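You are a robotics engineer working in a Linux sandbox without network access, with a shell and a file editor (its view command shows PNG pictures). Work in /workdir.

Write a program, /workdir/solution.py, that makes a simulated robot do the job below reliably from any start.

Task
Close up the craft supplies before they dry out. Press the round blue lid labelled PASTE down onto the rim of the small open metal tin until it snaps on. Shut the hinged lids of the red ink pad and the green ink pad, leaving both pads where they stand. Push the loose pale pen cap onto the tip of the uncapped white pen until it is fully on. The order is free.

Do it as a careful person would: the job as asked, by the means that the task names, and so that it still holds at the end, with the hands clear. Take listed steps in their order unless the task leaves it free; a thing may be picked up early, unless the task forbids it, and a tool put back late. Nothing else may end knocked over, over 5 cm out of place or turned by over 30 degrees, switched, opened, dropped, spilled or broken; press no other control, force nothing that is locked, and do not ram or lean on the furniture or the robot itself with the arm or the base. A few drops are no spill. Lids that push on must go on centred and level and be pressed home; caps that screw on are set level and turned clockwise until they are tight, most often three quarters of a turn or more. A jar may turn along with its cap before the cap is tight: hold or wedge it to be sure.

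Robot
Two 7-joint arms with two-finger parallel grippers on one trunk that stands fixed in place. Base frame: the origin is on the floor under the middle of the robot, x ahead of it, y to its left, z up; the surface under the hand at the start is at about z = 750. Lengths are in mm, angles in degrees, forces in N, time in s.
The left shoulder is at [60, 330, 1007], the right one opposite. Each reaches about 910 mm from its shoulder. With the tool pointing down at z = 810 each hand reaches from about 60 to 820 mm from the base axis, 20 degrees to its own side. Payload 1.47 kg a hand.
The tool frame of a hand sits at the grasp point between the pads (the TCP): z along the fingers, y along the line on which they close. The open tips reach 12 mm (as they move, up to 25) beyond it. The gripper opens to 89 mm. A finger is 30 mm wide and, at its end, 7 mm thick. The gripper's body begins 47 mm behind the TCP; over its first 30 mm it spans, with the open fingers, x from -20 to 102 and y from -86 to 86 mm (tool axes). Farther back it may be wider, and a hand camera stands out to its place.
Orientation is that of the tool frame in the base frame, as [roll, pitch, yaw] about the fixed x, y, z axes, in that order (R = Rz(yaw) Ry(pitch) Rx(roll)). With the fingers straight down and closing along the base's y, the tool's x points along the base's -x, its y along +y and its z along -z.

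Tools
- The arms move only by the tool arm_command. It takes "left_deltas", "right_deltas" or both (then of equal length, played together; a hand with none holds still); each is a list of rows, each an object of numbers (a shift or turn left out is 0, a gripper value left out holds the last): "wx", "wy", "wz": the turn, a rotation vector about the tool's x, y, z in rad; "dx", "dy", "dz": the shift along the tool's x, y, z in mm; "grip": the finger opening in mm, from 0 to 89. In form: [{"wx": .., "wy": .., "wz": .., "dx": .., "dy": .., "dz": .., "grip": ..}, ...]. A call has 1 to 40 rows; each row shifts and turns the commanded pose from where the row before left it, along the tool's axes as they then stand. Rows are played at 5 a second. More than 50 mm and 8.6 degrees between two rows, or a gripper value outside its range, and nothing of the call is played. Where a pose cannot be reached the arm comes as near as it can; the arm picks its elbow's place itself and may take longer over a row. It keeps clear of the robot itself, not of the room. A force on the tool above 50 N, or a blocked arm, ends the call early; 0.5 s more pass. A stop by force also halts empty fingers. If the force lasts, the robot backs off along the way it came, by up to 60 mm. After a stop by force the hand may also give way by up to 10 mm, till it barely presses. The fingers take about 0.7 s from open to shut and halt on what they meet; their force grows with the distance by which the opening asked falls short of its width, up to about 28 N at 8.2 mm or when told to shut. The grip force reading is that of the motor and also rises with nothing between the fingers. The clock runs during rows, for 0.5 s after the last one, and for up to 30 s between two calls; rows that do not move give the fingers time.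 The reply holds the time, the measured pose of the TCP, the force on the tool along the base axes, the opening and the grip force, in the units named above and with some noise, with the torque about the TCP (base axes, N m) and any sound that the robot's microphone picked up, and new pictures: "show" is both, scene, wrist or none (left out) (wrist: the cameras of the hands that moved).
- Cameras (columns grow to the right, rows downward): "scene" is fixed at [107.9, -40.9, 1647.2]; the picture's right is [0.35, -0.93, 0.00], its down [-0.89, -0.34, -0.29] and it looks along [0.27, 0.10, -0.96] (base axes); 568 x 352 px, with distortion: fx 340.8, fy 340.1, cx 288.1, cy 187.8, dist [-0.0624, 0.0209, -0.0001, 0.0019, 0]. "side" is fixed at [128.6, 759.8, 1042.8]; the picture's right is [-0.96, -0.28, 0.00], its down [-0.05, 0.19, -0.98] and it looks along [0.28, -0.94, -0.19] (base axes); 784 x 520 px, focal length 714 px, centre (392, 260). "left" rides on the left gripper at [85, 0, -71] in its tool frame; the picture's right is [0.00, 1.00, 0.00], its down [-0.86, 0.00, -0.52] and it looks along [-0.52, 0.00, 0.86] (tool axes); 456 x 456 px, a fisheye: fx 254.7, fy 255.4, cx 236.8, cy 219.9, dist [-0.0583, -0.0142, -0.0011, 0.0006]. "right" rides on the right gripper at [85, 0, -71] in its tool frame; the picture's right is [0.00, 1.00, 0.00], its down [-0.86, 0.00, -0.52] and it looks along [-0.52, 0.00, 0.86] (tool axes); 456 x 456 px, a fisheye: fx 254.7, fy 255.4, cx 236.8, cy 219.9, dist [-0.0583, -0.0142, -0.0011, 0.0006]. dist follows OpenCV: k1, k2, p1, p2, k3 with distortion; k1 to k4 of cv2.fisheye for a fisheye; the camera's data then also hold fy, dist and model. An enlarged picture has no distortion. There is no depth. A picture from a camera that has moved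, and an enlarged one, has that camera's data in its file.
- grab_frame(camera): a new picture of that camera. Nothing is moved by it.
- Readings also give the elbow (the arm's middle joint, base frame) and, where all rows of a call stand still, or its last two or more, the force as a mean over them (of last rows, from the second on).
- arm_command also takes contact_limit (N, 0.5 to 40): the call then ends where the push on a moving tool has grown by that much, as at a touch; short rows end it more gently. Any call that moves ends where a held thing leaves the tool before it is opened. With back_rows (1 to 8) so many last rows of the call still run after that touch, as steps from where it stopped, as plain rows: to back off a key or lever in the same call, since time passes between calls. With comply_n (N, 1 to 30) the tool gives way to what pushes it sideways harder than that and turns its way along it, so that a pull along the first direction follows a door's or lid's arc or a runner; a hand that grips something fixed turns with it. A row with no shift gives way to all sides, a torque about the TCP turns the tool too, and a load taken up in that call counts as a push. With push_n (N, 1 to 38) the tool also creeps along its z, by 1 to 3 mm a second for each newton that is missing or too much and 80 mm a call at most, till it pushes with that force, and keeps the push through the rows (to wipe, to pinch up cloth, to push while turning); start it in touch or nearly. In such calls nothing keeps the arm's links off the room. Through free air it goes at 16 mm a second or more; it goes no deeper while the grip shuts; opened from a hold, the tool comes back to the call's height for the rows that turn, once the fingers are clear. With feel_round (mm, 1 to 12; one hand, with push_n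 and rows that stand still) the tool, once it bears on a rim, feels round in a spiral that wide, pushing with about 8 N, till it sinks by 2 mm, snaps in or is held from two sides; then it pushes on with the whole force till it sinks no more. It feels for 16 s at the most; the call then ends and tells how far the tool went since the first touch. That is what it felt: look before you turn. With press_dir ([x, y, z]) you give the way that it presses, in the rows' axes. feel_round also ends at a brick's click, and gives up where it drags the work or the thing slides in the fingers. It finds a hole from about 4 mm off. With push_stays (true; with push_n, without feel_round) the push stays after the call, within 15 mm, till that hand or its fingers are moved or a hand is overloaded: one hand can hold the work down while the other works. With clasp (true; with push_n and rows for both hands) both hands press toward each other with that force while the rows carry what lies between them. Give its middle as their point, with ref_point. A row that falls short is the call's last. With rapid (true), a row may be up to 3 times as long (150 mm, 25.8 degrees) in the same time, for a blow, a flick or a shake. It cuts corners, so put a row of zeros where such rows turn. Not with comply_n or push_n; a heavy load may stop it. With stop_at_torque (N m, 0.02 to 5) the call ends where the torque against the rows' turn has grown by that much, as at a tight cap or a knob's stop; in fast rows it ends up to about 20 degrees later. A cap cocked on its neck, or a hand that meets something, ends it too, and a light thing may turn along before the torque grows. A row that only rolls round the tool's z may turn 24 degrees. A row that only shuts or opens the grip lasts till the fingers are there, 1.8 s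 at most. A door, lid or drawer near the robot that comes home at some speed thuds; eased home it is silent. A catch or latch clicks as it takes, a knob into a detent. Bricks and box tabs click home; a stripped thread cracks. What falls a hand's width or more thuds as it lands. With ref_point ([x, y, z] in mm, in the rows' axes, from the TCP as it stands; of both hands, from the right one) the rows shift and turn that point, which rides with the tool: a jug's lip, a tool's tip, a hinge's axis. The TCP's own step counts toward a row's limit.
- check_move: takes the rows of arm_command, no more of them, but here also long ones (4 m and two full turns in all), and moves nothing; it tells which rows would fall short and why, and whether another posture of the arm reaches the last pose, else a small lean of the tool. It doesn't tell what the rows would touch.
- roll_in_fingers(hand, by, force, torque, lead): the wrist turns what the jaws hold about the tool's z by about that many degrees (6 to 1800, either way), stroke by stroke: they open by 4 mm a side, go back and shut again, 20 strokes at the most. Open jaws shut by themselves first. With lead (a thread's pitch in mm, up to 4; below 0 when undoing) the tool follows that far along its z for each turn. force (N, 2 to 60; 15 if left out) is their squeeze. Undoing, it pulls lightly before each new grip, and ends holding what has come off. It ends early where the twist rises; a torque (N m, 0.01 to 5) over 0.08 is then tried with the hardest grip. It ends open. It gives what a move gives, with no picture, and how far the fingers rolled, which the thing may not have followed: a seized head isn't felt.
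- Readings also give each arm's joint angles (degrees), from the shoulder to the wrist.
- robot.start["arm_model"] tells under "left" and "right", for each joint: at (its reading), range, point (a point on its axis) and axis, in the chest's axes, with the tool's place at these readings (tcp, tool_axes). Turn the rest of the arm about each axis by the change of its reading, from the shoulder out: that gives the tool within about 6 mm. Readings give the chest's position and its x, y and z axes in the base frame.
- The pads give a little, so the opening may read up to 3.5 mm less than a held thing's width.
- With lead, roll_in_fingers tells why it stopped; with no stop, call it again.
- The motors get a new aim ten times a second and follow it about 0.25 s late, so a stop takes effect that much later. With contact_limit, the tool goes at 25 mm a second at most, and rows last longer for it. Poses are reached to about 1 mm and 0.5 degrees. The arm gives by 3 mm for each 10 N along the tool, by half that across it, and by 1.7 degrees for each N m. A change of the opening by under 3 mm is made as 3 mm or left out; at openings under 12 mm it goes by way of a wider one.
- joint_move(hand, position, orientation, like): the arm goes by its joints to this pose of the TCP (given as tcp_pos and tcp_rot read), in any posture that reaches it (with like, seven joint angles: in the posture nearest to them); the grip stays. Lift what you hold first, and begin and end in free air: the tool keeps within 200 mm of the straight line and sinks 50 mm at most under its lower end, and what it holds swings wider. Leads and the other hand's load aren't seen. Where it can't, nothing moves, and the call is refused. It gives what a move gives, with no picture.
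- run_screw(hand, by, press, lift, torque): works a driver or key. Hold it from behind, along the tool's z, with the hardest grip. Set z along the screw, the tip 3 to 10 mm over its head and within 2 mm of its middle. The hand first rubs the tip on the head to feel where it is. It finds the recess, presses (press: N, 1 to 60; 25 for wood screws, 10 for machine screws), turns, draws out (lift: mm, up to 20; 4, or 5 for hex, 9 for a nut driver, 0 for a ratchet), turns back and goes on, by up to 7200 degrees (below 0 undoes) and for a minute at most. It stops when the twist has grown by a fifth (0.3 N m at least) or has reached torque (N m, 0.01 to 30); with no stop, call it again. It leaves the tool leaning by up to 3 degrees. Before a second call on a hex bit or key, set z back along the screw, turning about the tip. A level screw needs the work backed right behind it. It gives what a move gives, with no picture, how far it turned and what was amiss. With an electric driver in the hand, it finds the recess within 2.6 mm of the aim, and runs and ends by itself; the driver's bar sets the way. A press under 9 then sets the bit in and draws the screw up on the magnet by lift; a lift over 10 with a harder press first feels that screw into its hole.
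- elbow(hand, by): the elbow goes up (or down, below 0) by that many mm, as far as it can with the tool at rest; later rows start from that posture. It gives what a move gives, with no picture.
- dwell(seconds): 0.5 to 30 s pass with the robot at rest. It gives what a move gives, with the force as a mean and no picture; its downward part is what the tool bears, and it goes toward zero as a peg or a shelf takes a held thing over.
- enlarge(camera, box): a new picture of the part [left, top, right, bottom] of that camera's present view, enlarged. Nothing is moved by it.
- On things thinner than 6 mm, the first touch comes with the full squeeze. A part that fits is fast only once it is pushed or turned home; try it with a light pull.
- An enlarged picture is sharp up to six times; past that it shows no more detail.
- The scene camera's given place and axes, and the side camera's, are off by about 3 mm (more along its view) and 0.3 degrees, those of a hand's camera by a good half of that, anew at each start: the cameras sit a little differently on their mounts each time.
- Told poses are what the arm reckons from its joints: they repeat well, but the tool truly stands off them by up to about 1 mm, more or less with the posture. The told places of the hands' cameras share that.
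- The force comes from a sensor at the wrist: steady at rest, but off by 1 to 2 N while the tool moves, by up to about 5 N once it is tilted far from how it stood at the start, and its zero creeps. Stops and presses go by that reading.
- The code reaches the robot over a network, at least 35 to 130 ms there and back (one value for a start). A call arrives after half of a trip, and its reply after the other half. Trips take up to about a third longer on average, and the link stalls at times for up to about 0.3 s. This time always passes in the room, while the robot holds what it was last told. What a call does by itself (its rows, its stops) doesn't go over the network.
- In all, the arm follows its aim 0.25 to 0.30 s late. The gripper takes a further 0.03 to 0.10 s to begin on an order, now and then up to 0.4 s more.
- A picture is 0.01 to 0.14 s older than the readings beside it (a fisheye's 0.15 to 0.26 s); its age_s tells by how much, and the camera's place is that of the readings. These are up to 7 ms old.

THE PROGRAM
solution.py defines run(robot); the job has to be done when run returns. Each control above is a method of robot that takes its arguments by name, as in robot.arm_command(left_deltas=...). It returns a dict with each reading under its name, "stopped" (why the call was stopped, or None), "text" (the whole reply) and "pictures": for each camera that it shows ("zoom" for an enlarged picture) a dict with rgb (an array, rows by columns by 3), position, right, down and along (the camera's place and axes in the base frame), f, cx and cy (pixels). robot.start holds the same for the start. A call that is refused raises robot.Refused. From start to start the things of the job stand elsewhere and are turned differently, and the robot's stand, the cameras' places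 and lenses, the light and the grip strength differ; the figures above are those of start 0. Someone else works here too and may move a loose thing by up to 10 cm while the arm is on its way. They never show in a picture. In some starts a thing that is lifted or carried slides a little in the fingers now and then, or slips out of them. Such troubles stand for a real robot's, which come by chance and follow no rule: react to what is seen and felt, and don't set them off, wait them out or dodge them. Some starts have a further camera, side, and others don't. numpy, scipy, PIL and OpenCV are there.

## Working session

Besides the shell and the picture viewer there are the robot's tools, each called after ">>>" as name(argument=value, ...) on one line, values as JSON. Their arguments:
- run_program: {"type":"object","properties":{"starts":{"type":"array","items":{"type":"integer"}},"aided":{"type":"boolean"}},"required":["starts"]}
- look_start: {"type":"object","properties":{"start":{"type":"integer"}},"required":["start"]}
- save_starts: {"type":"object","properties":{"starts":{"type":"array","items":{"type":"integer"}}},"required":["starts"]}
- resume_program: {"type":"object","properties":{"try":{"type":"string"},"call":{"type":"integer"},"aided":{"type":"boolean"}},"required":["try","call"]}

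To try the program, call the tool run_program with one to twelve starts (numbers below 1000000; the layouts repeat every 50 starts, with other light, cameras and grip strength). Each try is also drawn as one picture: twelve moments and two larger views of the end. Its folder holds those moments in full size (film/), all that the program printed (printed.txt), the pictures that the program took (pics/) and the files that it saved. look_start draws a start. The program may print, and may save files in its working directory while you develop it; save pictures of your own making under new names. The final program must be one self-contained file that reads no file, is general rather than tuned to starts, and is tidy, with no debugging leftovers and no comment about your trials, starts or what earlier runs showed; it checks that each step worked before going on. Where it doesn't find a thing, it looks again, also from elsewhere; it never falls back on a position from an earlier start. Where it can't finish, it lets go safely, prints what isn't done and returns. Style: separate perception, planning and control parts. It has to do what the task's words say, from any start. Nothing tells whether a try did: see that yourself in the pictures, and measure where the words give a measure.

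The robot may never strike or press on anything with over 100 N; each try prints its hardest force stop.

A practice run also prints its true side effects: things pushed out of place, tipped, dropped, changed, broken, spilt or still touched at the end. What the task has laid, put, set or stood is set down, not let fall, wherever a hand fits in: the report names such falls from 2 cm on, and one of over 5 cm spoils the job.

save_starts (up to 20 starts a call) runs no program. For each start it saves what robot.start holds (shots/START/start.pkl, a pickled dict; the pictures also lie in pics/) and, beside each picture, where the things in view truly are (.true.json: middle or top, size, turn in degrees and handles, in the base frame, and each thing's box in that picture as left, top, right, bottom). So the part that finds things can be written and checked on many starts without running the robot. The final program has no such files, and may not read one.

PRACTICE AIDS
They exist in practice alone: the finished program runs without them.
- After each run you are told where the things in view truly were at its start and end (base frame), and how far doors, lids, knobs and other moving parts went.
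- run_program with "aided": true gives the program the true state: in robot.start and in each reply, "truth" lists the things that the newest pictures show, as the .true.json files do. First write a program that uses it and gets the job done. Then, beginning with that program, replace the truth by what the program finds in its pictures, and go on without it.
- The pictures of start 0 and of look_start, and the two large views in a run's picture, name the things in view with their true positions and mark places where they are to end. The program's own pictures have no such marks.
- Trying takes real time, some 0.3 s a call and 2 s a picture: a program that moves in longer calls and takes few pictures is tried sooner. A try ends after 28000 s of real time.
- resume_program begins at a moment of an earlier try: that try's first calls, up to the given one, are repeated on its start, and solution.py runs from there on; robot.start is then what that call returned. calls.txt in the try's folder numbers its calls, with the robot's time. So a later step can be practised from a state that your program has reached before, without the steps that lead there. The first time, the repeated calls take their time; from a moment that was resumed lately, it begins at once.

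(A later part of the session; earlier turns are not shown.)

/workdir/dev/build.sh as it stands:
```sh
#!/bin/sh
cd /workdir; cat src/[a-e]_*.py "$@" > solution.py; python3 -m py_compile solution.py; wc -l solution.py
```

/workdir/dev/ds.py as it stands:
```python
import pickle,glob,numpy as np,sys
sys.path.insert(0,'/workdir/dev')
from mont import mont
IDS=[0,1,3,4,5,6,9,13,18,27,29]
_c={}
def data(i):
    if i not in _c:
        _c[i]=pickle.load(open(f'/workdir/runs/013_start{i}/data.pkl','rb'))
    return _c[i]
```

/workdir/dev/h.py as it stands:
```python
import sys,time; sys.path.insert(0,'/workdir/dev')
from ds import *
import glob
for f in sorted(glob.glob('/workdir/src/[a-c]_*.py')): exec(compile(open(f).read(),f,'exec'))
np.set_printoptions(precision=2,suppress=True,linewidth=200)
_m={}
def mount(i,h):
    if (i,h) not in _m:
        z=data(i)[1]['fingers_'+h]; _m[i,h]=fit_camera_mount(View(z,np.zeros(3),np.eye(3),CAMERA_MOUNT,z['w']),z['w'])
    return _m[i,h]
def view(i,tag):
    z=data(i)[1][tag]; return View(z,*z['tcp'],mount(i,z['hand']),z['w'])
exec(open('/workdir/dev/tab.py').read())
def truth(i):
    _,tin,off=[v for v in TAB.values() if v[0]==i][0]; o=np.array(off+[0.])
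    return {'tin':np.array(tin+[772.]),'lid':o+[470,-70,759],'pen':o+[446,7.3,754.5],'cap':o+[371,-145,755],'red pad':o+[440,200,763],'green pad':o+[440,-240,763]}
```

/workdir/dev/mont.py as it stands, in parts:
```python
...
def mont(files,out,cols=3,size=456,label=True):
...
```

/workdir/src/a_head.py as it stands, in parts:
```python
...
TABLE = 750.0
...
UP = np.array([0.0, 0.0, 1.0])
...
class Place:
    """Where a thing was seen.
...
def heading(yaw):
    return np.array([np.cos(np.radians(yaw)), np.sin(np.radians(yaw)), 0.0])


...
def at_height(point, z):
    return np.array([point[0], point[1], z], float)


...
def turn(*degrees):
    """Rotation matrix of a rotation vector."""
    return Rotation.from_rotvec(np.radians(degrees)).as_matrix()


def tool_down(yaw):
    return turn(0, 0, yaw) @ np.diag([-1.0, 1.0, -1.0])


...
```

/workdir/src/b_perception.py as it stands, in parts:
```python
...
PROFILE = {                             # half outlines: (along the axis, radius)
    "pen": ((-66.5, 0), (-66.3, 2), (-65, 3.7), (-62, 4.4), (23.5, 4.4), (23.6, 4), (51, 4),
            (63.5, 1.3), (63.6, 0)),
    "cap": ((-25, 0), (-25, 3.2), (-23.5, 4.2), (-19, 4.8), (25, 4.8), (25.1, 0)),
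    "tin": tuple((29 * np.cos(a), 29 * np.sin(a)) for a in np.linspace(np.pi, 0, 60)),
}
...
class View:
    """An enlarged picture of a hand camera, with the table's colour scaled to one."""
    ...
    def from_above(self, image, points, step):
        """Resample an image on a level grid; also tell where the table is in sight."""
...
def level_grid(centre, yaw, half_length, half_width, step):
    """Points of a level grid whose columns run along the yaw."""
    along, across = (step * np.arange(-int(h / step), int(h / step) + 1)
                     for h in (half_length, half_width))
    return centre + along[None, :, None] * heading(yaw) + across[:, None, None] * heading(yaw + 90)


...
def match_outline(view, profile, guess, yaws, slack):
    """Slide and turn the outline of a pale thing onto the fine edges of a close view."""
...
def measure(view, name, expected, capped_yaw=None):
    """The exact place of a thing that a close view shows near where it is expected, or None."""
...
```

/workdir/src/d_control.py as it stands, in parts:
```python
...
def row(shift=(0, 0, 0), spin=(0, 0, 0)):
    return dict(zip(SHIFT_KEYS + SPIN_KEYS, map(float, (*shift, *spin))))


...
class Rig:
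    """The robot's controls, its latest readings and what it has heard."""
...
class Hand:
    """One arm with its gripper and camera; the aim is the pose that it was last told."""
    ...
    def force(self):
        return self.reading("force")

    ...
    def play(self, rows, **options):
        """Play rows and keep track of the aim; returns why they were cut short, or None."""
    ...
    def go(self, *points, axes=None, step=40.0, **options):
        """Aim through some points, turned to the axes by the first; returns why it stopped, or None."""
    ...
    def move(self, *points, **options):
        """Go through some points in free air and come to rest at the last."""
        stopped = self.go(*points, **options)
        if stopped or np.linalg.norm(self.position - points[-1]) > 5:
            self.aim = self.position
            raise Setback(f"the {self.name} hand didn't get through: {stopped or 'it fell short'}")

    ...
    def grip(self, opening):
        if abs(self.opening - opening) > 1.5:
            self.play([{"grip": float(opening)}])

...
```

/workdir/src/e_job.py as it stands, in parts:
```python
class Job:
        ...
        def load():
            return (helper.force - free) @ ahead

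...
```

```bash
cd /workdir && sed -i 's/cv2.imwrite(\(.*\))/cv2.imwrite(\1)/' dev/mont.py && cat dev/mont.py && cat > /tmp/t1.py <<'E'
exec(open('/workdir/dev/h.py').read())
import pickle
ims=[]
for r,n in (('015_start1',123),('015_start1',189),('015_start1',192),('015_start1',198)):
    a=pickle.load(open('runs/%s/v%03d.pkl'%(r,n),'rb'))
    ims.append(a[0]['rgb'][...,::-1].copy()); print(ims[-1].shape)
mont(ims,'/tmp/m.png',2,800)
E
python3 /tmp/t1.py
```

```text
import sys,cv2,numpy as np,pickle
def mont(files,out,cols=3,size=456,label=True):
    ims=[]
    for f in files:
        if isinstance(f,str):
            im=cv2.imread(f) if f.endswith('png') else pickle.load(open(f,'rb'))[0]['rgb'][:,:,::-1]
        else: im=f
        k=size/max(im.shape[:2]); im=cv2.resize(im,None,fx=k,fy=k,interpolation=cv2.INTER_AREA if k<1 else cv2.INTER_CUBIC)
        c=np.zeros((size,size,3),np.uint8); c[:im.shape[0],:im.shape[1]]=im[:size,:size]
        if label and isinstance(f,str): cv2.putText(c,'/'.join(f.split('/')[-2:])[:-4],(4,14),0,0.45,(0,0,255),1)
        ims.append(c)
    while len(ims)%cols: ims.append(np.zeros_like(ims[0]))
    cv2.imwrite(out,np.vstack([np.hstack(ims[i:i+cols]) for i in range(0,len(ims),cols)]))
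if __name__=='__main__':
    mont(sys.argv[3:],'/tmp/m.png',int(sys.argv[1]),int(sys.argv[2]))
(456, 456, 3)
(456, 456, 3)
(456, 456, 3)
(456, 456, 3)
```

View /tmp/m.png

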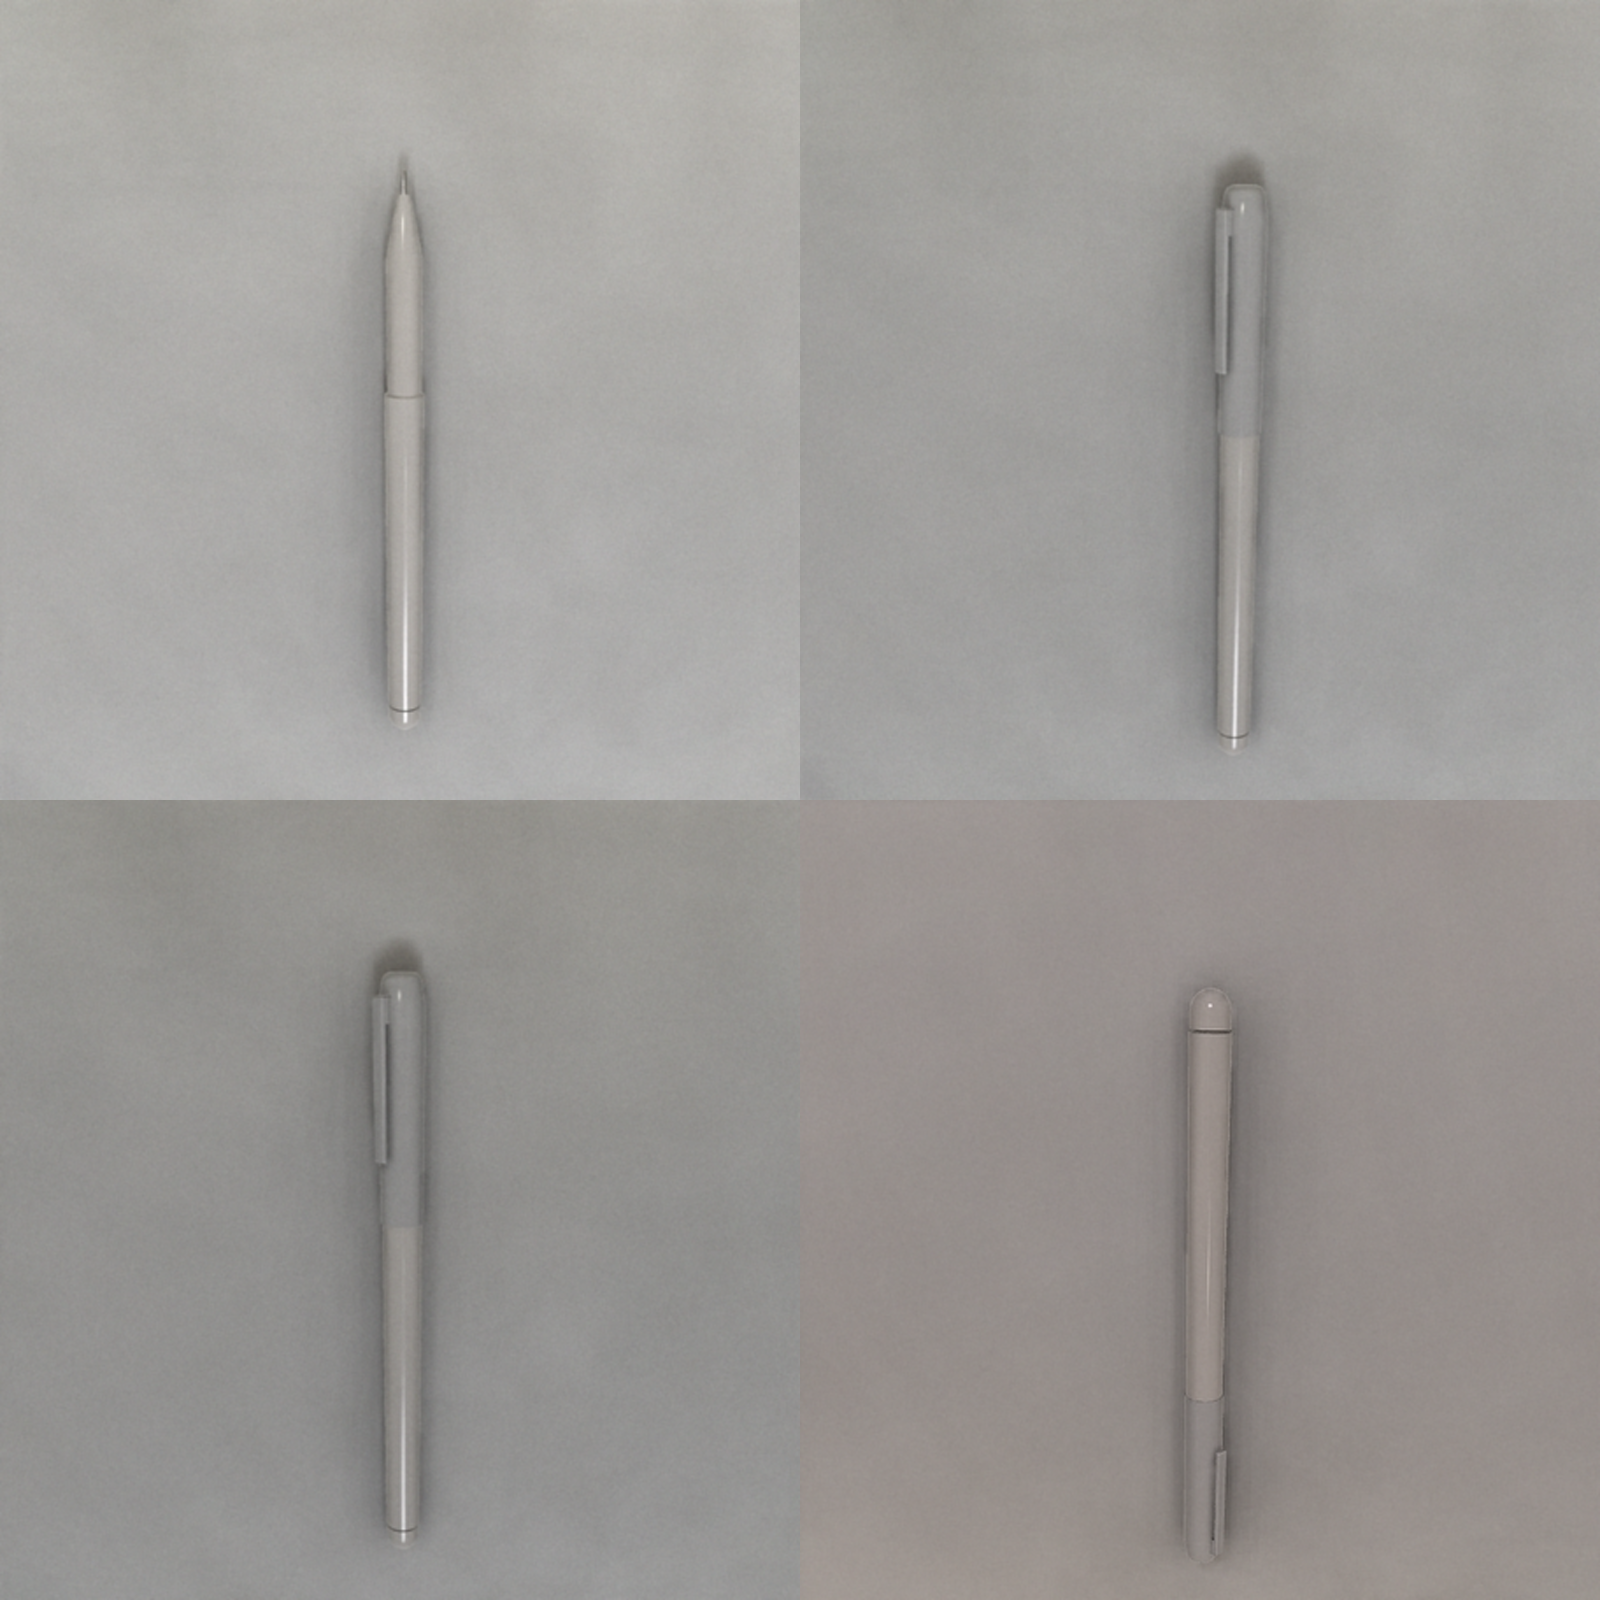

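```bash
cd /workdir && cat > /tmp/t3.py <<'E'
exec(open('/workdir/dev/h.py').read())
import pickle
def strip(v,c,yaw,half=110):
    g=level_grid(at_height(c,TABLE+8),yaw,half,9,0.25)
    im,seen=v.from_above(v.rgb,g,0.25); return im
rows=[];plots=[]
cases=[]
for i in IDS:
    t=truth(i); cases.append((str(i),view(i,'pen'),t['pen'],-11.7))
for r,n,c,y in (('015_start1',144,(446,7.3),-11.7),('015_start1',189,(437,0),-11.2),('015_start1',198,(437,1),-10.8),('015_start0',148,(396,58),-11.7),('015_start0',187,(389,53.3),-11)):
    cases.append((r[-1]+'v%d'%n,View(*pickle.load(open('runs/%s/v%03d.pkl'%(r,n),'rb'))),np.array([*c,754.5]),y))
for n,v,c,y in cases:
    f=match_outline(v,PROFILE['pen'],Place(c),y+np.arange(-2,2.1,0.5),4)
    im=strip(v,f.centre,f.yaw); L=np.log(im); core=L[36-8:36+9]
    grey=core.mean(axis=(0,2)); hue=(core[...,0]-core[...,2]).mean(axis=0); hue=ndimage.gaussian_filter1d(hue,4)
    a=np.clip(im*150,0,255).astype(np.uint8)[...,::-1].copy()
    p=np.full((73,im.shape[1],3),255,np.uint8)
    cv2.line(p,(0,55),(900,55),(200,200,200)); cv2.line(p,(0,25),(900,25),(200,200,200))
    cv2.polylines(p,[np.c_[np.arange(len(hue)),55-hue*400].astype(np.int32)],False,(0,0,255))
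    cv2.polylines(p,[np.c_[np.arange(len(hue)),25-grey*60].astype(np.int32)],False,(0,0,0))
    cv2.putText(a,n,(2,14),0,0.5,(0,0,255))
    rows.append(np.hstack([a,p]))
cv2.imwrite('/tmp/m.png',np.vstack(rows))
for i in IDS:
    v=view(i,'cap'); c=measure(v,'cap',truth(i)['cap']); L=np.log(strip(v,c.centre,c.yaw,40)); core=L[28:45]
    h=(core[...,0]-core[...,2]).mean(axis=0); g=core.mean(axis=(0,2))
    print(i,'cap hue %.3f grey %.2f table %.3f'%(h[160:240].mean(),g[160:240].mean(),h[290:].mean()))
E
python3 /tmp/t3.py
```

```text
0 cap hue -0.010 grey -0.11 table -0.005
1 cap hue -0.009 grey -0.10 table -0.001
3 cap hue 0.002 grey -0.12 table 0.007
4 cap hue -0.012 grey -0.11 table -0.001
5 cap hue -0.006 grey -0.14 table -0.001
6 cap hue -0.004 grey -0.11 table 0.009
9 cap hue -0.002 grey -0.08 table 0.001
13 cap hue -0.009 grey -0.10 table -0.001
18 cap hue -0.009 grey -0.11 table 0.002
27 cap hue -0.007 grey -0.16 table -0.003
29 cap hue -0.002 grey -0.14 table 0.014
```

View /tmp/m.png

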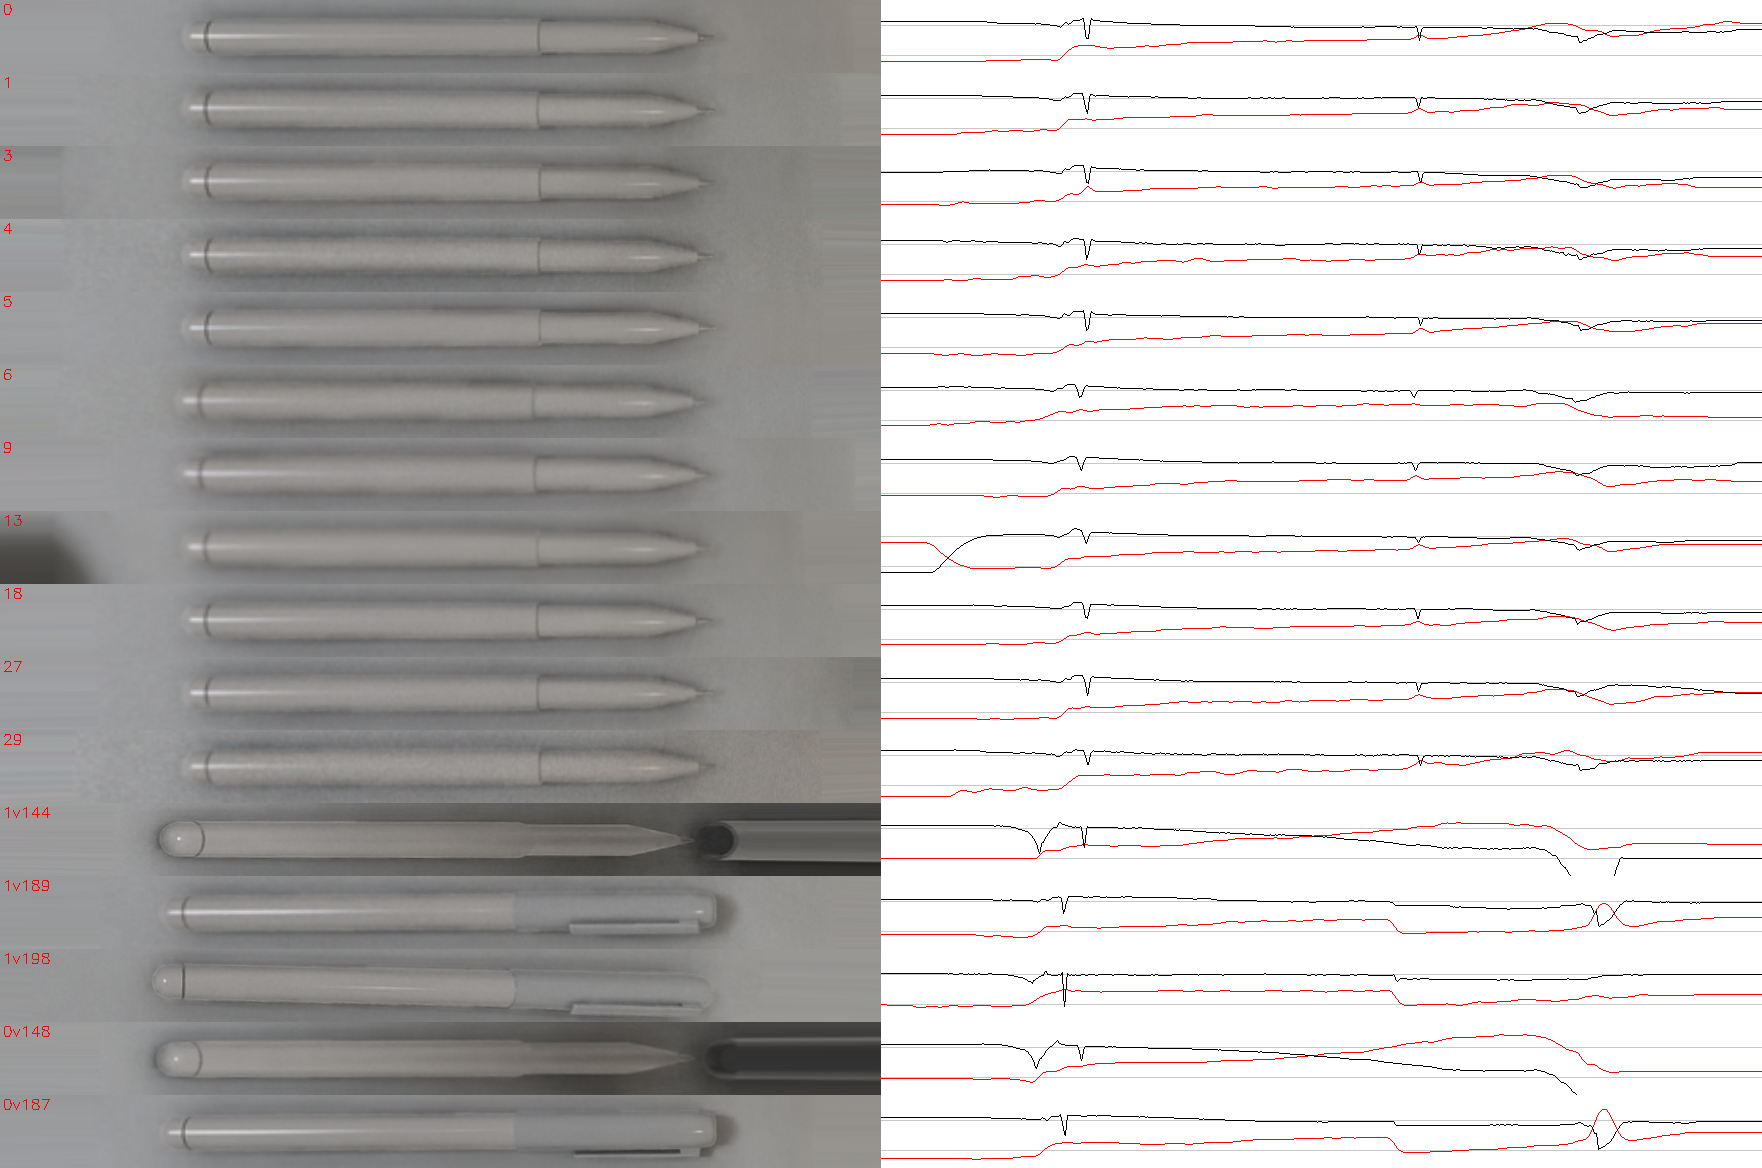

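```bash
cd /workdir && head -42 dev/e8.py | cut -c1-220 | tail -28; grep -v "^ *T " runs/010_start0/printed.txt | cut -c1-120 | head -24; grep -v "^ *T " runs/012_start2/printed.txt | cut -c1-140 | tail -18;  grep -v "^ *T " runs/012_start10/printed.txt | cut -c1-140 | tail -18
```

```text
def run(robot):
    b=Bot(robot)
    d=np.array([np.cos(np.radians(-12)),np.sin(np.radians(-12)),0]); n=np.cross([0,0,1],d)
    def rel():
        b.frame('scene'); c=np.array(b.truth['white pen cap']['centre']); p=np.array(b.truth['white pen']['centre'])
        return 'ov %.1f lat %.1f dz %.1f tilt %s %s'%(92-(c-p)@d,(c-p)@n,(c-p)[2],b.truth['white pen cap']['tilt'],b.truth['white pen']['tilt'])
    def do(rows,h='right',**kw):
        return b.note(robot.arm_command(**{h+'_deltas':rows},**kw))
    def gap():
        v=b.pose('right')[0]-b.pose('left')[0]; return np.array([v@d,v@n,v[2]])
    b.note(robot.arm_command(left_deltas=[{'dz':-4}]*3+[{'dz':0}]*2,right_deltas=[{'dz':-4}]*3+[{'dz':0}]*2))
    print(rel(),gap()); g0=gap(); home=b.pose('right'); b.cmd['right']=home
    for dz in [0,-1,-2,-3,-4]:
        for dy in [1,0,-1,-2,-3]:
            do(b.rows('right',[(home[0]+n*dy+[0,0,dz],None)])+[{'dz':0}])
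            r=do([{'dx':-3}]*13+[{'dz':0}],contact_limit=3)
            g=gap()
            print(dz,dy,'ov %.1f'%(g0[0]-g[0]-8.8),(g-g0)[1:].round(1),r['left_force'],'STOP' if r['stopped'] else '')
            b.cmd['right']=b.pose('right')
            do(b.rows('right',[(home[0]+n*dy+[0,0,dz],home[1])],step=8))
        print(rel())
ov -8.8 lat 2.0 dz 0.0 tilt 90 90 [164.17415225   0.54564933  -0.8       ]
0 1 ov 16.6 [0.  0.2] [-0.4, 0.7, -0.2] STOP
0 0 ov 16.3 [-0.1  0.1] [-0.7, 0.1, -0.1] STOP
0 -1 ov 16.5 [-1.1  0.2] [-0.9, -0.1, 0.2] STOP
0 -2 ov 16.5 [-1.9  0.2] [-0.7, -0.3, 0.1] STOP
0 -3 ov 16.4 [-1.9 -0.1] [-0.7, -0.5, 0.0] STOP
ov -13.3 lat -0.1 dz 0.0 tilt 90 90
-1 1 ov 16.6 [ 0.4 -0.3] [-0.3, 1.5, 0.0] STOP
-1 0 ov 16.5 [-1.1  0.1] [-0.8, 0.6, 0.5] STOP
-1 -1 ov 25.5 [-0.8 -0.6] [-0.1, 0.0, -0.2] 
-1 -2 ov 25.9 [-2.9  0.4] [0.0, 0.3, -0.3] 
-1 -3 ov 25.0 [-2.7  0.2] [-0.1, 0.2, -0.3] 
ov -14.5 lat -0.9 dz -7.0 tilt 79 90
-2 1 ov 25.9 [ 0.7 -1.6] [0.0, 0.1, -0.2] 
-2 0 ov 25.1 [-0.7 -1. ] [0.0, 0.1, -0.3] 
-2 -1 ov 25.9 [-1.4 -1.5] [0.2, 0.5, -0.1] 
-2 -2 ov 17.3 [-3.1 -0.9] [-0.8, 0.0, -0.2] STOP
-2 -3 ov 17.4 [-2.9 -1.6] [-0.7, 0.1, 0.0] STOP
ov 20.4 lat -0.1 dz -11.0 tilt 90 90
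-3 1 ov 17.6 [ 0.8 -1.7] [-0.9, -0.2, -0.3] STOP
-3 0 ov 17.2 [-0.9 -1.6] [-0.7, -0.1, -0.1] STOP
-3 -1 ov 17.4 [-2.4 -2.3] [-1.2, 0.0, 0.0] STOP
-3 -2 ov 17.2 [-4.  -1.8] [-0.7, 0.1, 0.1] STOP
-3 -3 ov 17.7 [-3.7 -1.5] [-1.0, 0.2, -0.2] STOP
w 9.6
touch 777.1 [-0.1, -0.1, 0.3]
    q [  46.   -0.    0.  135.    0.   46. -146.] [40.8, -0.3, 4.9, 134.5, -0.2, 46.0, -146.2] [95.0, 293.1, 1299.9]
0.0 1.8 half [4.4, -0.1] then 1.2 ov 29.6 dz 1 [1.2, -0.6, -0.3] None
0.0 1.8 pitch [4.7, 4.9, 5.3, 5.2] then 9.4 ov 16.3 dz 2 [10.8, -2.1, -0.2] None
0.0 1.8 pre [3.2, 3.9, 4.3, 4.5] then 8.9 ov 16.1 dz 1 [10.8, -1.9, -0.4] None
-1.4 1.8 half [3.1, -0.3] then 1.2 ov 27.7 dz 1 [1.6, -0.3, 0.0] None
-1.4 1.8 pitch [2.9, -0.2] then -0.2 ov 28.4 dz 1 [0.0, 0.1, 0.4] None
-1.4 1.8 pre [3.0, -0.1] then -0.2 ov 28.4 dz 1 [0.8, -0.4, 2.8] None
-0.8 -0.3 half [-0.1] then -0.1 ov 27.7 dz 1 [1.6, 0.1, 2.5] None
-0.8 -0.3 pitch [0.0] then 0.1 ov 27.7 dz 1 [-0.1, 0.2, 0.0] None
-0.8 -0.3 pre [0.0] then 0.2 ov 27.7 dz 1 [0.4, -0.2, 0.7] None
1.3 -0.4 half [0.0] then 0.0 ov 27.7 dz 1 [0.2, -0.1, 0.1] None
1.3 -0.4 pitch [0.1] then 0.1 ov 26.7 dz 1 [0.0, 0.4, 0.0] None
1.3 -0.4 pre [-0.0] then -0.1 ov 26.9 dz 1 [-0.1, 0.3, -0.1] None
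0.2 -1.9 half [0.0] then -0.0 ov 26.9 dz 1 [0.0, 0.7, 0.1] None
0.2 -1.9 pitch [0.0] then -0.1 ov 26.9 dz 0 [0.0, 0.4, -0.2] None
0.2 -1.9 pre [-0.1] then 0.1 ov 27.1 dz 1 [-0.3, 0.5, 0.4] None
w 9.7
touch 777.2 [0.0, -0.1, 0.2]
    q [  46.   -0.    0.  135.    0.   46. -146.] [39.8, -0.4, 5.7, 134.7, 0.2, 45.7, -146.4] [94.9, 293.9, 1299.8]
0.0 1.8 half [4.3, 0.1] then -0.1 ov 29.6 dz 1 [0.1, -0.2, 0.0] None
0.0 1.8 pitch [3.6, 4.5, 4.5, 5.1] then 9.9 ov 16.1 dz 1 [10.9, -2.4, -0.3] None
0.0 1.8 pre [3.4, 4.6, 4.5, 5.0] then 9.2 ov 16.1 dz 1 [9.8, -2.2, -0.2] None
-1.4 1.8 half [3.0, 0.1] then 0.0 ov 28.7 dz 1 [0.2, 0.1, 1.1] None
-1.4 1.8 pitch [3.0, 3.9, 0.2] then 0.1 ov 28.4 dz 1 [0.1, 0.0, 0.0] None
-1.4 1.8 pre [-0.1] then -0.1 ov 28.4 dz 1 [0.1, -0.1, 0.4] None
-0.8 -0.3 half [-0.1] then -0.3 ov 28.7 dz 1 [0.1, -0.2, 0.0] None
-0.8 -0.3 pitch [0.1] then -0.0 ov 26.7 dz 1 [1.8, -0.8, 2.7] None
-0.8 -0.3 pre [0.0] then 0.0 ov 27.7 dz 1 [0.4, 0.2, 1.0] None
1.3 -0.4 half [0.0] then 0.1 ov 26.9 dz 1 [0.2, -0.2, -0.1] None
1.3 -0.4 pitch [-0.2] then -0.0 ov 26.7 dz 1 [0.0, -0.1, 0.2] None
1.3 -0.4 pre [0.1] then -0.1 ov 26.7 dz 1 [0.6, -0.9, 1.6] None
0.2 -1.9 half [-0.1] then 1.7 ov 24.7 dz 0 [2.5, -0.1, -0.3] None
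0.2 -1.9 pitch [12.3, 0.0] then -0.1 ov 26.9 dz 1 [0.1, -0.1, -0.1] None
0.2 -1.9 pre [2.5, 3.0, 3.1, 3.1] then 8.8 ov 16.5 dz 1 [9.5, -2.6, -0.2] None
```

```bash
cd /workdir && sed -n 148,152p runs/015_start1/calls.txt | cut -c1-200; cat > dev/e12.py <<'E'
def run(robot):
    rig=Rig(robot); W=Hand(rig,'right'); H=Hand(rig,'left')
    d=heading(-11.4); n=heading(78.6); level=tool_down(168.6)
    p0=at_height(W.position,777.2)
    def ov():
        r=robot.grab_frame(camera='scene'); t={x['name']:x for x in r['truth']}
        if 'white pen cap' not in t or 'white pen' not in t: return '?'
        v=np.array(t['white pen cap']['centre'])-t['white pen']['centre']
        return 'ov %.0f lat %.0f dz %.0f t%s'%(92-v@d,v@n,v[2],t['white pen cap']['tilt'])
    def pose(p,yaw,pitch,pivot):
        R=level@turn(0,pitch,yaw); m=np.array([-pivot,0,24.]); my=np.array([-33,0,24.])
        q=p+level@my-level@turn(0,0,yaw)@my
        return q+level@turn(0,0,yaw)@m-R@m,R
    def through(poses,still=2):
        rows=[];P,R=W.aim,W.aim_axes
        for p,r in poses:
            rows.append(row(R.T@(p-P),Rotation.from_matrix(R.T@r).as_rotvec())); P,R=p,r
        return W.play(rows+[row()]*still)
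    half=[(3,0),(6,0),(4,4),(0,6),(-4,4),(-6,0),(-3,0),(0,0)]
    cone=[(3,4),(5,2),(4,5),(0,7),(-4,5),(-5,2),(-3,4),(0,5)]
    V={'A':(0.7,0,33,half),'B':(0,5,18,cone),'C':(-0.3,0,18,half)}
    for dy in (0,1.5,-1.5,0.7,-0.7,2.2,-2.2):
        for name in 'CAB':
            lift,pre,pivot,rock=V[name]
            base=p0+lift*UP+dy*n
            W.move(base+4*d,axes=level,step=5)
            s=ov(); free=H.force; F=lambda: round(float((H.force-free)@-d),1)
            through([pose(base-a*d,0,pre,pivot) for a in np.linspace(0,25,10)])
            log=[F()]; p=base-25*d
            for i in range(3):
                if log[-1]<1.5: break
                through([pose(p,a,c,pivot) for a,c in rock]); log.append(F())
            if log[-1]<1.5: through([pose(p-a*d,0,pre*(1-a/6),pivot) for a in (2,4,6)]); log.append(('then',F()))
            print(name,dy,s,'|',log,ov(),W.force,W.opening)
            if W.opening<5: return
            W.move(base-18*d,axes=level,step=3)
            through([pose(base-a*d,2*(-1)**k,0,33) for k,a in enumerate(np.linspace(16,-4,8))],0)
E
dev/build.sh dev/e12.py
```

```text
148 225.0 s arm_command
149 226.0 s arm_command
150 227.6 s arm_command
151 228.8 s arm_command
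152 230.0 s arm_command
1354 solution.py
```

>>> resume_program(try="015_start1", call=150, aided=true)

```text
start 1: the program ran to its end; ended at 432 s after 148 calls; force stops 0; side effects: white pen cap is still touched; picture: runs/016_start1/film.png
truly, at the start (base frame, mm): paste tin middle [351.0, 189.0, 761.0], turned -42.0 degrees; lid of the red ink pad middle [479.0, 200.0, 789.0], turned to 95.0 degrees (shut 0.0, open 125.0); lid of the green ink pad middle [478.0, -240.0, 789.0], turned to 95.0 degrees (shut 0.0, open 125.0); white pen middle [446.0, 7.0, 754.0], turned -102.0 degrees; leaf sticker middle [630.0, 201.0, 771.0], its own corners [[623.0, 214.0, 771.0], [623.0, 197.0, 770.0], [637.0, 187.0, 771.0], [636.0, 204.0, 771.0]], 100% lying open; orange flower sticker middle [627.0, 244.0, 771.0], its own corners [[614.0, 252.0, 771.0], [612.0, 239.0, 771.0], [638.0, 235.0, 771.0], [636.0, 254.0, 771.0]], 100% lying open; pink flower sticker middle [649.0, 175.0, 771.0], its own corners [[641.0, 188.0, 771.0], [637.0, 168.0, 770.0], [657.0, 163.0, 771.0], [660.0, 183.0, 771.0]], 100% lying open; red ink pad middle [440.0, 200.0, 756.0], turned -90.0 degrees; amber flower sticker middle [658.0, 217.0, 771.0], its own corners [[648.0, 229.0, 771.0], [646.0, 208.0, 771.0], [672.0, 211.0, 772.0], [669.0, 226.0, 772.0]], 100% lying open; olive sprig sticker middle [663.0, 259.0, 772.0], its own corners [[655.0, 273.0, 772.0], [653.0, 244.0, 772.0], [670.0, 248.0, 772.0], [674.0, 273.0, 772.0]], 100% lying open; leaf sticker middle [688.0, 190.0, 772.0], its own corners [[682.0, 199.0, 772.0], [681.0, 176.0, 771.0], [693.0, 182.0, 772.0], [694.0, 203.0, 772.0]], 100% lying open; green ink pad middle [440.0, -240.0, 756.0],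 turned -90.0 degrees; flower sticker book middle [684.0, 234.0, 761.0], turned -59.0 degrees; green elastic of the sticker book middle [691.0, 152.0, 755.0], its own corners [[665.0, 142.0, 751.0], [669.0, 130.0, 751.0], [684.0, 138.0, 752.0], [728.0, 183.0, 759.0]], 61% lying open; mint flower sticker middle [714.0, 212.0, 772.0], its own corners [[708.0, 224.0, 772.0], [706.0, 201.0, 772.0], [724.0, 203.0, 772.0], [723.0, 221.0, 773.0]], 100% lying open; scrap of backing paper middle [585.0, -285.0, 751.0], its own corners [[565.0, -269.0, 752.0], [573.0, -308.0, 752.0], [605.0, -301.0, 751.0], [596.0, -262.0, 751.0]], 100% lying open
truly, at the end (base frame, mm): paste tin middle [351.0, 189.0, 761.0], turned -42.0 degrees; lid of the red ink pad middle [438.0, 200.0, 765.0], turned to -0.0 degrees (shut 0.0, open 125.0); lid of the green ink pad middle [438.0, -240.0, 765.0], turned to -0.0 degrees (shut 0.0, open 125.0); white pen middle [481.0, -4.0, 757.0], turned -98.0 degrees; white pen cap middle [542.0, -13.0, 756.0], turned -106.0 degrees; paste tin lid middle [351.0, 189.0, 771.0], turned -110.0 degrees; red ink pad middle [438.0, 200.0, 756.0], turned -90.0 degrees; bake cookies sticker middle [654.0, -189.0, 753.0], its own corners [[654.0, -174.0, 753.0], [640.0, -209.0, 753.0], [654.0, -203.0, 753.0], [668.0, -168.0, 753.0]], 100% lying open; buy gifts sticker middle [617.0, -213.0, 753.0], its own corners [[616.0, -200.0, 753.0], [605.0, -229.0, 753.0], [618.0, -225.0, 753.0], [630.0, -196.0, 753.0]], 100% lying open; pink flower sticker middle [649.0, 175.0, 771.0], its own corners [[641.0, 188.0, 771.0], [637.0, 168.0, 770.0], [657.0, 163.0, 771.0], [660.0, 183.0, 771.0]], 100% lying open; green elastic of the sticker book middle [691.0, 152.0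, 755.0], its own corners [[665.0, 142.0, 751.0], [669.0, 130.0, 751.0], [684.0, 138.0, 752.0], [728.0, 183.0, 759.0]], 61% lying open; leaf sticker middle [630.0, 201.0, 771.0], its own corners [[623.0, 214.0, 771.0], [623.0, 197.0, 770.0], [637.0, 187.0, 771.0], [636.0, 204.0, 771.0]], 100% lying open; holly sticker middle [686.0, -200.0, 753.0], its own corners [[677.0, -193.0, 753.0], [681.0, -217.0, 753.0], [690.0, -215.0, 753.0], [696.0, -187.0, 753.0]], 100% lying open; sticker palette board middle [674.0, -221.0, 751.0], turned -117.0 degrees; leaf sticker middle [688.0, 190.0, 772.0], its own corners [[682.0, 199.0, 772.0], [681.0, 176.0, 771.0], [693.0, 182.0, 772.0], [694.0, 203.0, 772.0]], 100% lying open; green ink pad middle [438.0, -240.0, 756.0], turned -90.0 degrees
truly, parts that move: lid of the red ink pad turns from 0 (shut) to 125 (open) degrees: 95 at the start, -0 to 95 on the way, -0 at the end; lid of the green ink pad turns from 0 (shut) to 125 (open) degrees: 95 at the start, -0 to 95 on the way, -0 at the end; cover of the dark sticker book turns from 0 (shut) to 183 (open) degrees: -0 at the start, -0 to -0 on the way, -0 at the end
C 0 ov -8 lat 1 dz 1 t90 | [3.5, -0.0, ('then', -0.0)] ov 27 lat 2 dz 1 t90 [ 0.1  0.3 -0.1] 9.6
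A 0 ov 27 lat 1 dz 0 t90 | [0.1, ('then', 0.1)] ov 27 lat 1 dz 1 t90 [ 0.4  0.2 -0.2] 9.6
B 0 ov 27 lat 1 dz 0 t90 | [0.0, ('then', 0.0)] ov 27 lat -0 dz 1 t90 [ 1.1 -0.3  1.8] 9.6
C 1.5 ov 26 lat 1 dz 1 t91 | [0.1, ('then', 0.2)] ov 27 lat 2 dz 1 t91 [ 1.4 -0.8  2.9] 9.6
A 1.5 ov 27 lat 1 dz 1 t91 | [-0.2, ('then', 0.0)] ov 27 lat 1 dz 1 t91 [0.3 0.2 0. ] 9.6
B 1.5 ov 27 lat 1 dz 1 t91 | [0.0, ('then', 0.1)] ov 28 lat 1 dz 0 t91 [ 0.6 -0.7  3.2] 9.6
C -1.5 ov 27 lat 2 dz 0 t91 | [-0.3, ('then', -0.2)] ov 27 lat 1 dz 1 t90 [ 2.9 -0.8  3.7] 9.6
A -1.5 ov 27 lat 2 dz 0 t91 | [0.3, ('then', 0.1)] ov 27 lat 1 dz 1 t91 [ 2.  -0.8  2.8] 9.6
B -1.5 ov 26 lat 2 dz 0 t91 | [-0.0, ('then', -0.1)] ov 27 lat 2 dz 1 t91 [ 2.4 -1.1  4.1] 9.6
C 0.7 ov 26 lat 2 dz 0 t91 | [-0.0, ('then', -0.1)] ov 27 lat 2 dz 1 t91 [ 2.5 -0.7  3.7] 9.6
A 0.7 ov 26 lat 1 dz 0 t91 | [0.0, ('then', -0.3)] ov 27 lat 2 dz 0 t91 [ 1.8 -0.6  2.7] 9.6
B 0.7 ov 26 lat 1 dz 0 t91 | [0.0, ('then', 0.0)] ov 27 lat 1 dz 0 t91 [ 2.  -2.   4.2] 9.6
C -0.7 ov 26 lat 2 dz 0 t91 | [-0.0, ('then', -0.1)] ov 27 lat -0 dz 1 t90 [ 3.1 -1.   4.8] 9.6
A -0.7 ov 26 lat 1 dz 0 t91 | [-0.1, ('then', -0.3)] ov 28 lat -0 dz 0 t91 [ 2.8 -0.8  3.5] 9.6
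B -0.7 ov 26 lat 1 dz 0 t91 | [0.1, ('then', 0.0)] ov 27 lat 1 dz 1 t91 [ 2.7 -0.5  4.9] 9.6
C 2.2 ov 27 lat 1 dz 0 t91 | [-0.2, ('then', -0.2)] ov 28 lat 1 dz 0 t91 [ 3.6 -1.   4.9] 9.6
A 2.2 ov 28 lat 1 dz 0 t91 | [0.0, ('then', 0.0)] ov 29 lat -0 dz 0 t91 [ 2.7 -1.3  4.5] 9.6
B 2.2 ov 28 lat 2 dz 0 t91 | [-0.0, ('then', 0.0)] ov 29 lat 0 dz 0 t91 [ 2.8 -2.1  6. ] 9.6
C -2.2 ov 29 lat 1 dz 0 t91 | [-0.2, ('then', -0.1)] ov 30 lat 0 dz 0 t91 [ 3.6 -1.1  5.2] 9.6
A -2.2 ov 30 lat 1 dz 0 t91 | [-0.2, ('then', 0.0)] ov 31 lat 1 dz 0 t91 [ 2.8 -1.5  4.6] 9.6
B -2.2 ov 30 lat 1 dz 0 t91 | [-0.1, ('then', -0.1)] ov 31 lat 1 dz 0 t91 [ 3.6 -1.5  5.4] 9.6
```

```bash
cd /workdir && python3 - <<'E'
s=open('dev/e12.py').read()
a=s.index("            W.move(base-18*d")
s=s[:a]+'''            W.move(W.position,axes=level,step=3)
            H.move(h0-4*d,h0-4*d+14*UP,step=7); H.grip(22); H.move(h0+22*d+14*UP,h0+22*d+0.5*UP,step=12); H.grip(0)
            W.move(p0+10*d+0.5*UP,step=6); H.move(h0+22*d+0.5*UP); H.grip(22); H.move(h0+22*d+14*UP,h0-4*d+14*UP,step=12); H.grip(0); H.move(h0-4*d,h0,step=5)
'''
s=s.replace("    def ov():","    h0=H.position\n    def ov():").replace("for name in 'CAB'","for name in 'BCA'")
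open('dev/e12.py','w').write(s)
E
dev/build.sh dev/e12.py
```

```text
1356 solution.py
```

>>> resume_program(try="015_start1", call=150, aided=true)

```text
start 1: the program crashed; ended at 321 s after 64 calls; force stops 0; side effects: white pen is still touched; white pen cap is still touched; picture: runs/017_start1/film.png
truly, at the start (base frame, mm): paste tin middle [351.0, 189.0, 761.0], turned -42.0 degrees; lid of the red ink pad middle [479.0, 200.0, 789.0], turned to 95.0 degrees (shut 0.0, open 125.0); lid of the green ink pad middle [478.0, -240.0, 789.0], turned to 95.0 degrees (shut 0.0, open 125.0); white pen middle [446.0, 7.0, 754.0], turned -102.0 degrees; leaf sticker middle [630.0, 201.0, 771.0], its own corners [[623.0, 214.0, 771.0], [623.0, 197.0, 770.0], [637.0, 187.0, 771.0], [636.0, 204.0, 771.0]], 100% lying open; orange flower sticker middle [627.0, 244.0, 771.0], its own corners [[614.0, 252.0, 771.0], [612.0, 239.0, 771.0], [638.0, 235.0, 771.0], [636.0, 254.0, 771.0]], 100% lying open; pink flower sticker middle [649.0, 175.0, 771.0], its own corners [[641.0, 188.0, 771.0], [637.0, 168.0, 770.0], [657.0, 163.0, 771.0], [660.0, 183.0, 771.0]], 100% lying open; red ink pad middle [440.0, 200.0, 756.0], turned -90.0 degrees; amber flower sticker middle [658.0, 217.0, 771.0], its own corners [[648.0, 229.0, 771.0], [646.0, 208.0, 771.0], [672.0, 211.0, 772.0], [669.0, 226.0, 772.0]], 100% lying open; olive sprig sticker middle [663.0, 259.0, 772.0], its own corners [[655.0, 273.0, 772.0], [653.0, 244.0, 772.0], [670.0, 248.0, 772.0], [674.0, 273.0, 772.0]], 100% lying open; leaf sticker middle [688.0, 190.0, 772.0], its own corners [[682.0, 199.0, 772.0], [681.0, 176.0, 771.0], [693.0, 182.0, 772.0], [694.0, 203.0, 772.0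]], 100% lying open; green ink pad middle [440.0, -240.0, 756.0], turned -90.0 degrees; flower sticker book middle [684.0, 234.0, 761.0], turned -59.0 degrees; green elastic of the sticker book middle [691.0, 152.0, 755.0], its own corners [[665.0, 142.0, 751.0], [669.0, 130.0, 751.0], [684.0, 138.0, 752.0], [728.0, 183.0, 759.0]], 61% lying open; mint flower sticker middle [714.0, 212.0, 772.0], its own corners [[708.0, 224.0, 772.0], [706.0, 201.0, 772.0], [724.0, 203.0, 772.0], [723.0, 221.0, 773.0]], 100% lying open; scrap of backing paper middle [585.0, -285.0, 751.0], its own corners [[565.0, -269.0, 752.0], [573.0, -308.0, 752.0], [605.0, -301.0, 751.0], [596.0, -262.0, 751.0]], 100% lying open
truly, at the end (base frame, mm): paste tin middle [351.0, 189.0, 761.0], turned -42.0 degrees; lid of the red ink pad middle [438.0, 200.0, 765.0], turned to -0.0 degrees (shut 0.0, open 125.0); lid of the green ink pad middle [438.0, -240.0, 765.0], turned to -0.0 degrees (shut 0.0, open 125.0); white pen middle [439.0, 15.0, 755.0], turned -103.0 degrees; white pen cap middle [516.0, -4.0, 756.0], turned -102.0 degrees; paste tin lid middle [351.0, 189.0, 771.0], turned -110.0 degrees; red ink pad middle [438.0, 200.0, 756.0], turned -90.0 degrees; pink flower sticker middle [649.0, 175.0, 771.0], its own corners [[641.0, 188.0, 771.0], [637.0, 168.0, 770.0], [657.0, 163.0, 771.0], [660.0, 183.0, 771.0]], 100% lying open; bake cookies sticker middle [654.0, -189.0, 753.0], its own corners [[654.0, -174.0, 753.0], [640.0, -209.0, 753.0], [654.0, -203.0, 753.0], [668.0, -168.0, 753.0]], 100% lying open; buy gifts sticker middle [617.0, -213.0, 753.0], its own corners [[616.0, -200.0, 753.0], [605.0, -229.0, 753.0], [618.0, -225.0, 753.0], [630.0, -196.0, 753.0]], 100% lying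 open; green elastic of the sticker book middle [691.0, 152.0, 755.0], its own corners [[665.0, 142.0, 751.0], [669.0, 130.0, 751.0], [684.0, 138.0, 752.0], [728.0, 183.0, 759.0]], 61% lying open; leaf sticker middle [630.0, 201.0, 771.0], its own corners [[623.0, 214.0, 771.0], [623.0, 197.0, 770.0], [637.0, 187.0, 771.0], [636.0, 204.0, 771.0]], 100% lying open; green ink pad middle [438.0, -240.0, 756.0], turned -90.0 degrees; holly sticker middle [686.0, -200.0, 753.0], its own corners [[677.0, -193.0, 753.0], [681.0, -217.0, 753.0], [690.0, -215.0, 753.0], [696.0, -187.0, 753.0]], 100% lying open; leaf sticker middle [688.0, 190.0, 772.0], its own corners [[682.0, 199.0, 772.0], [681.0, 176.0, 771.0], [693.0, 182.0, 772.0], [694.0, 203.0, 772.0]], 100% lying open; amber flower sticker middle [658.0, 217.0, 771.0], its own corners [[648.0, 229.0, 771.0], [646.0, 208.0, 771.0], [672.0, 211.0, 772.0], [669.0, 226.0, 772.0]], 100% lying open
truly, parts that move: lid of the red ink pad turns from 0 (shut) to 125 (open) degrees: 95 at the start, -0 to 95 on the way, -0 at the end; lid of the green ink pad turns from 0 (shut) to 125 (open) degrees: 95 at the start, -0 to 95 on the way, -0 at the end
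B 0 ov -8 lat 1 dz 1 t90 | [3.1, -0.1, ('then', 0.0)] ov 26 lat 1 dz 1 t90 [ 0.4 -1.6  2.4] 9.6
C 0 ov -10 lat 2 dz 2 t90 | [3.5, 4.8, 4.2, 4.4] ov 17 lat 2 dz 1 t90 [4.5 0.9 1.8] 9.6
A 0 ov -9 lat 2 dz 2 t90 | [3.6, 3.8, 3.8, 4.3] ov 16 lat 2 dz 1 t90 [ 4.2 -0.7 -0.2] 9.6
B 1.5 ov -8 lat 3 dz 2 t90 | [3.6, 4.8, 5.1, 5.3] ov 17 lat 2 dz 3 t85 [ 5.5 -0.3  2. ] 9.6
Traceback (most recent call last):
  File "solution.py", line 1355, in run
    H.move(h0-4*d,h0-4*d+14*UP,step=7); H.grip(22); H.move(h0+22*d+14*UP,h0+22*d+0.5*UP,step=12); H.grip(0)
                                                    ~~~~~~^^^^^^^^^^^^^^^^^^^^^^^^^^^^^^^^^^^^^^
  File "solution.py", line 763, in move
    raise Setback(f"the {self.name} hand didn't get through: {stopped or 'it fell short'}")
<run_path>.Setback: the left hand didn't get through: it fell short
```

```bash
cd /workdir && cat > dev/e13.py <<'E'
def run(robot):
    rig=Rig(robot); W=Hand(rig,'right'); H=Hand(rig,'left')
    d=heading(-11.4); n=heading(78.6); level=tool_down(168.6)
    p0=at_height(W.position,777.2); h0=H.position
    def ov():
        r=robot.grab_frame(camera='scene'); t={x['name']:x for x in r['truth']}
        if 'white pen cap' not in t or 'white pen' not in t: return '?'
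        v=np.array(t['white pen cap']['centre'])-t['white pen']['centre']
        return 'ov %.0f lat %.0f dz %.0f t%s %s z%s'%(92-v@d,v@n,v[2],t['white pen cap']['tilt'],t['white pen']['tilt'],t['white pen']['centre'][2])
    H.move(h0-4*d,h0-4*d+14*UP,step=7); H.grip(22); H.move(h0+25*d+14*UP,h0+25*d+0.5*UP,step=12); H.grip(0)
    print(ov(),H.opening,H.position)
    def rel(): v=W.position-H.position; return np.array([157-v@d,v@n,v[2]-1.4])
    for pitch,dz in ((0,0),(0,0.8),(3,0),(6,0)):
        R=level@turn(0,pitch,0); m=np.array([-18,0,24.])
        for dy in np.arange(-3,3.1,0.6):
            base=p0+dz*UP+dy*n+level@m-R@m
            W.move(base-16*d,axes=R,step=5) if dy>-3 else W.move(base,base-16*d,axes=R,step=5)
            W.go(base-20.5*d,step=3); a=rel(); free=H.force
            W.go(base-25*d,step=2); b=rel(); f=H.force-free
            print('p%d dz%.1f dy%4.1f'%(pitch,dz,dy),a.round(1),b.round(1),'H',np.array([f@-d,f@n,f[2]]).round(1),'Wz',W.force[2],'IN' if f@-d<1.3 else '')
        W.move(base,step=5); print(ov())
E
dev/build.sh dev/e13.py
```

```text
1338 solution.py
```

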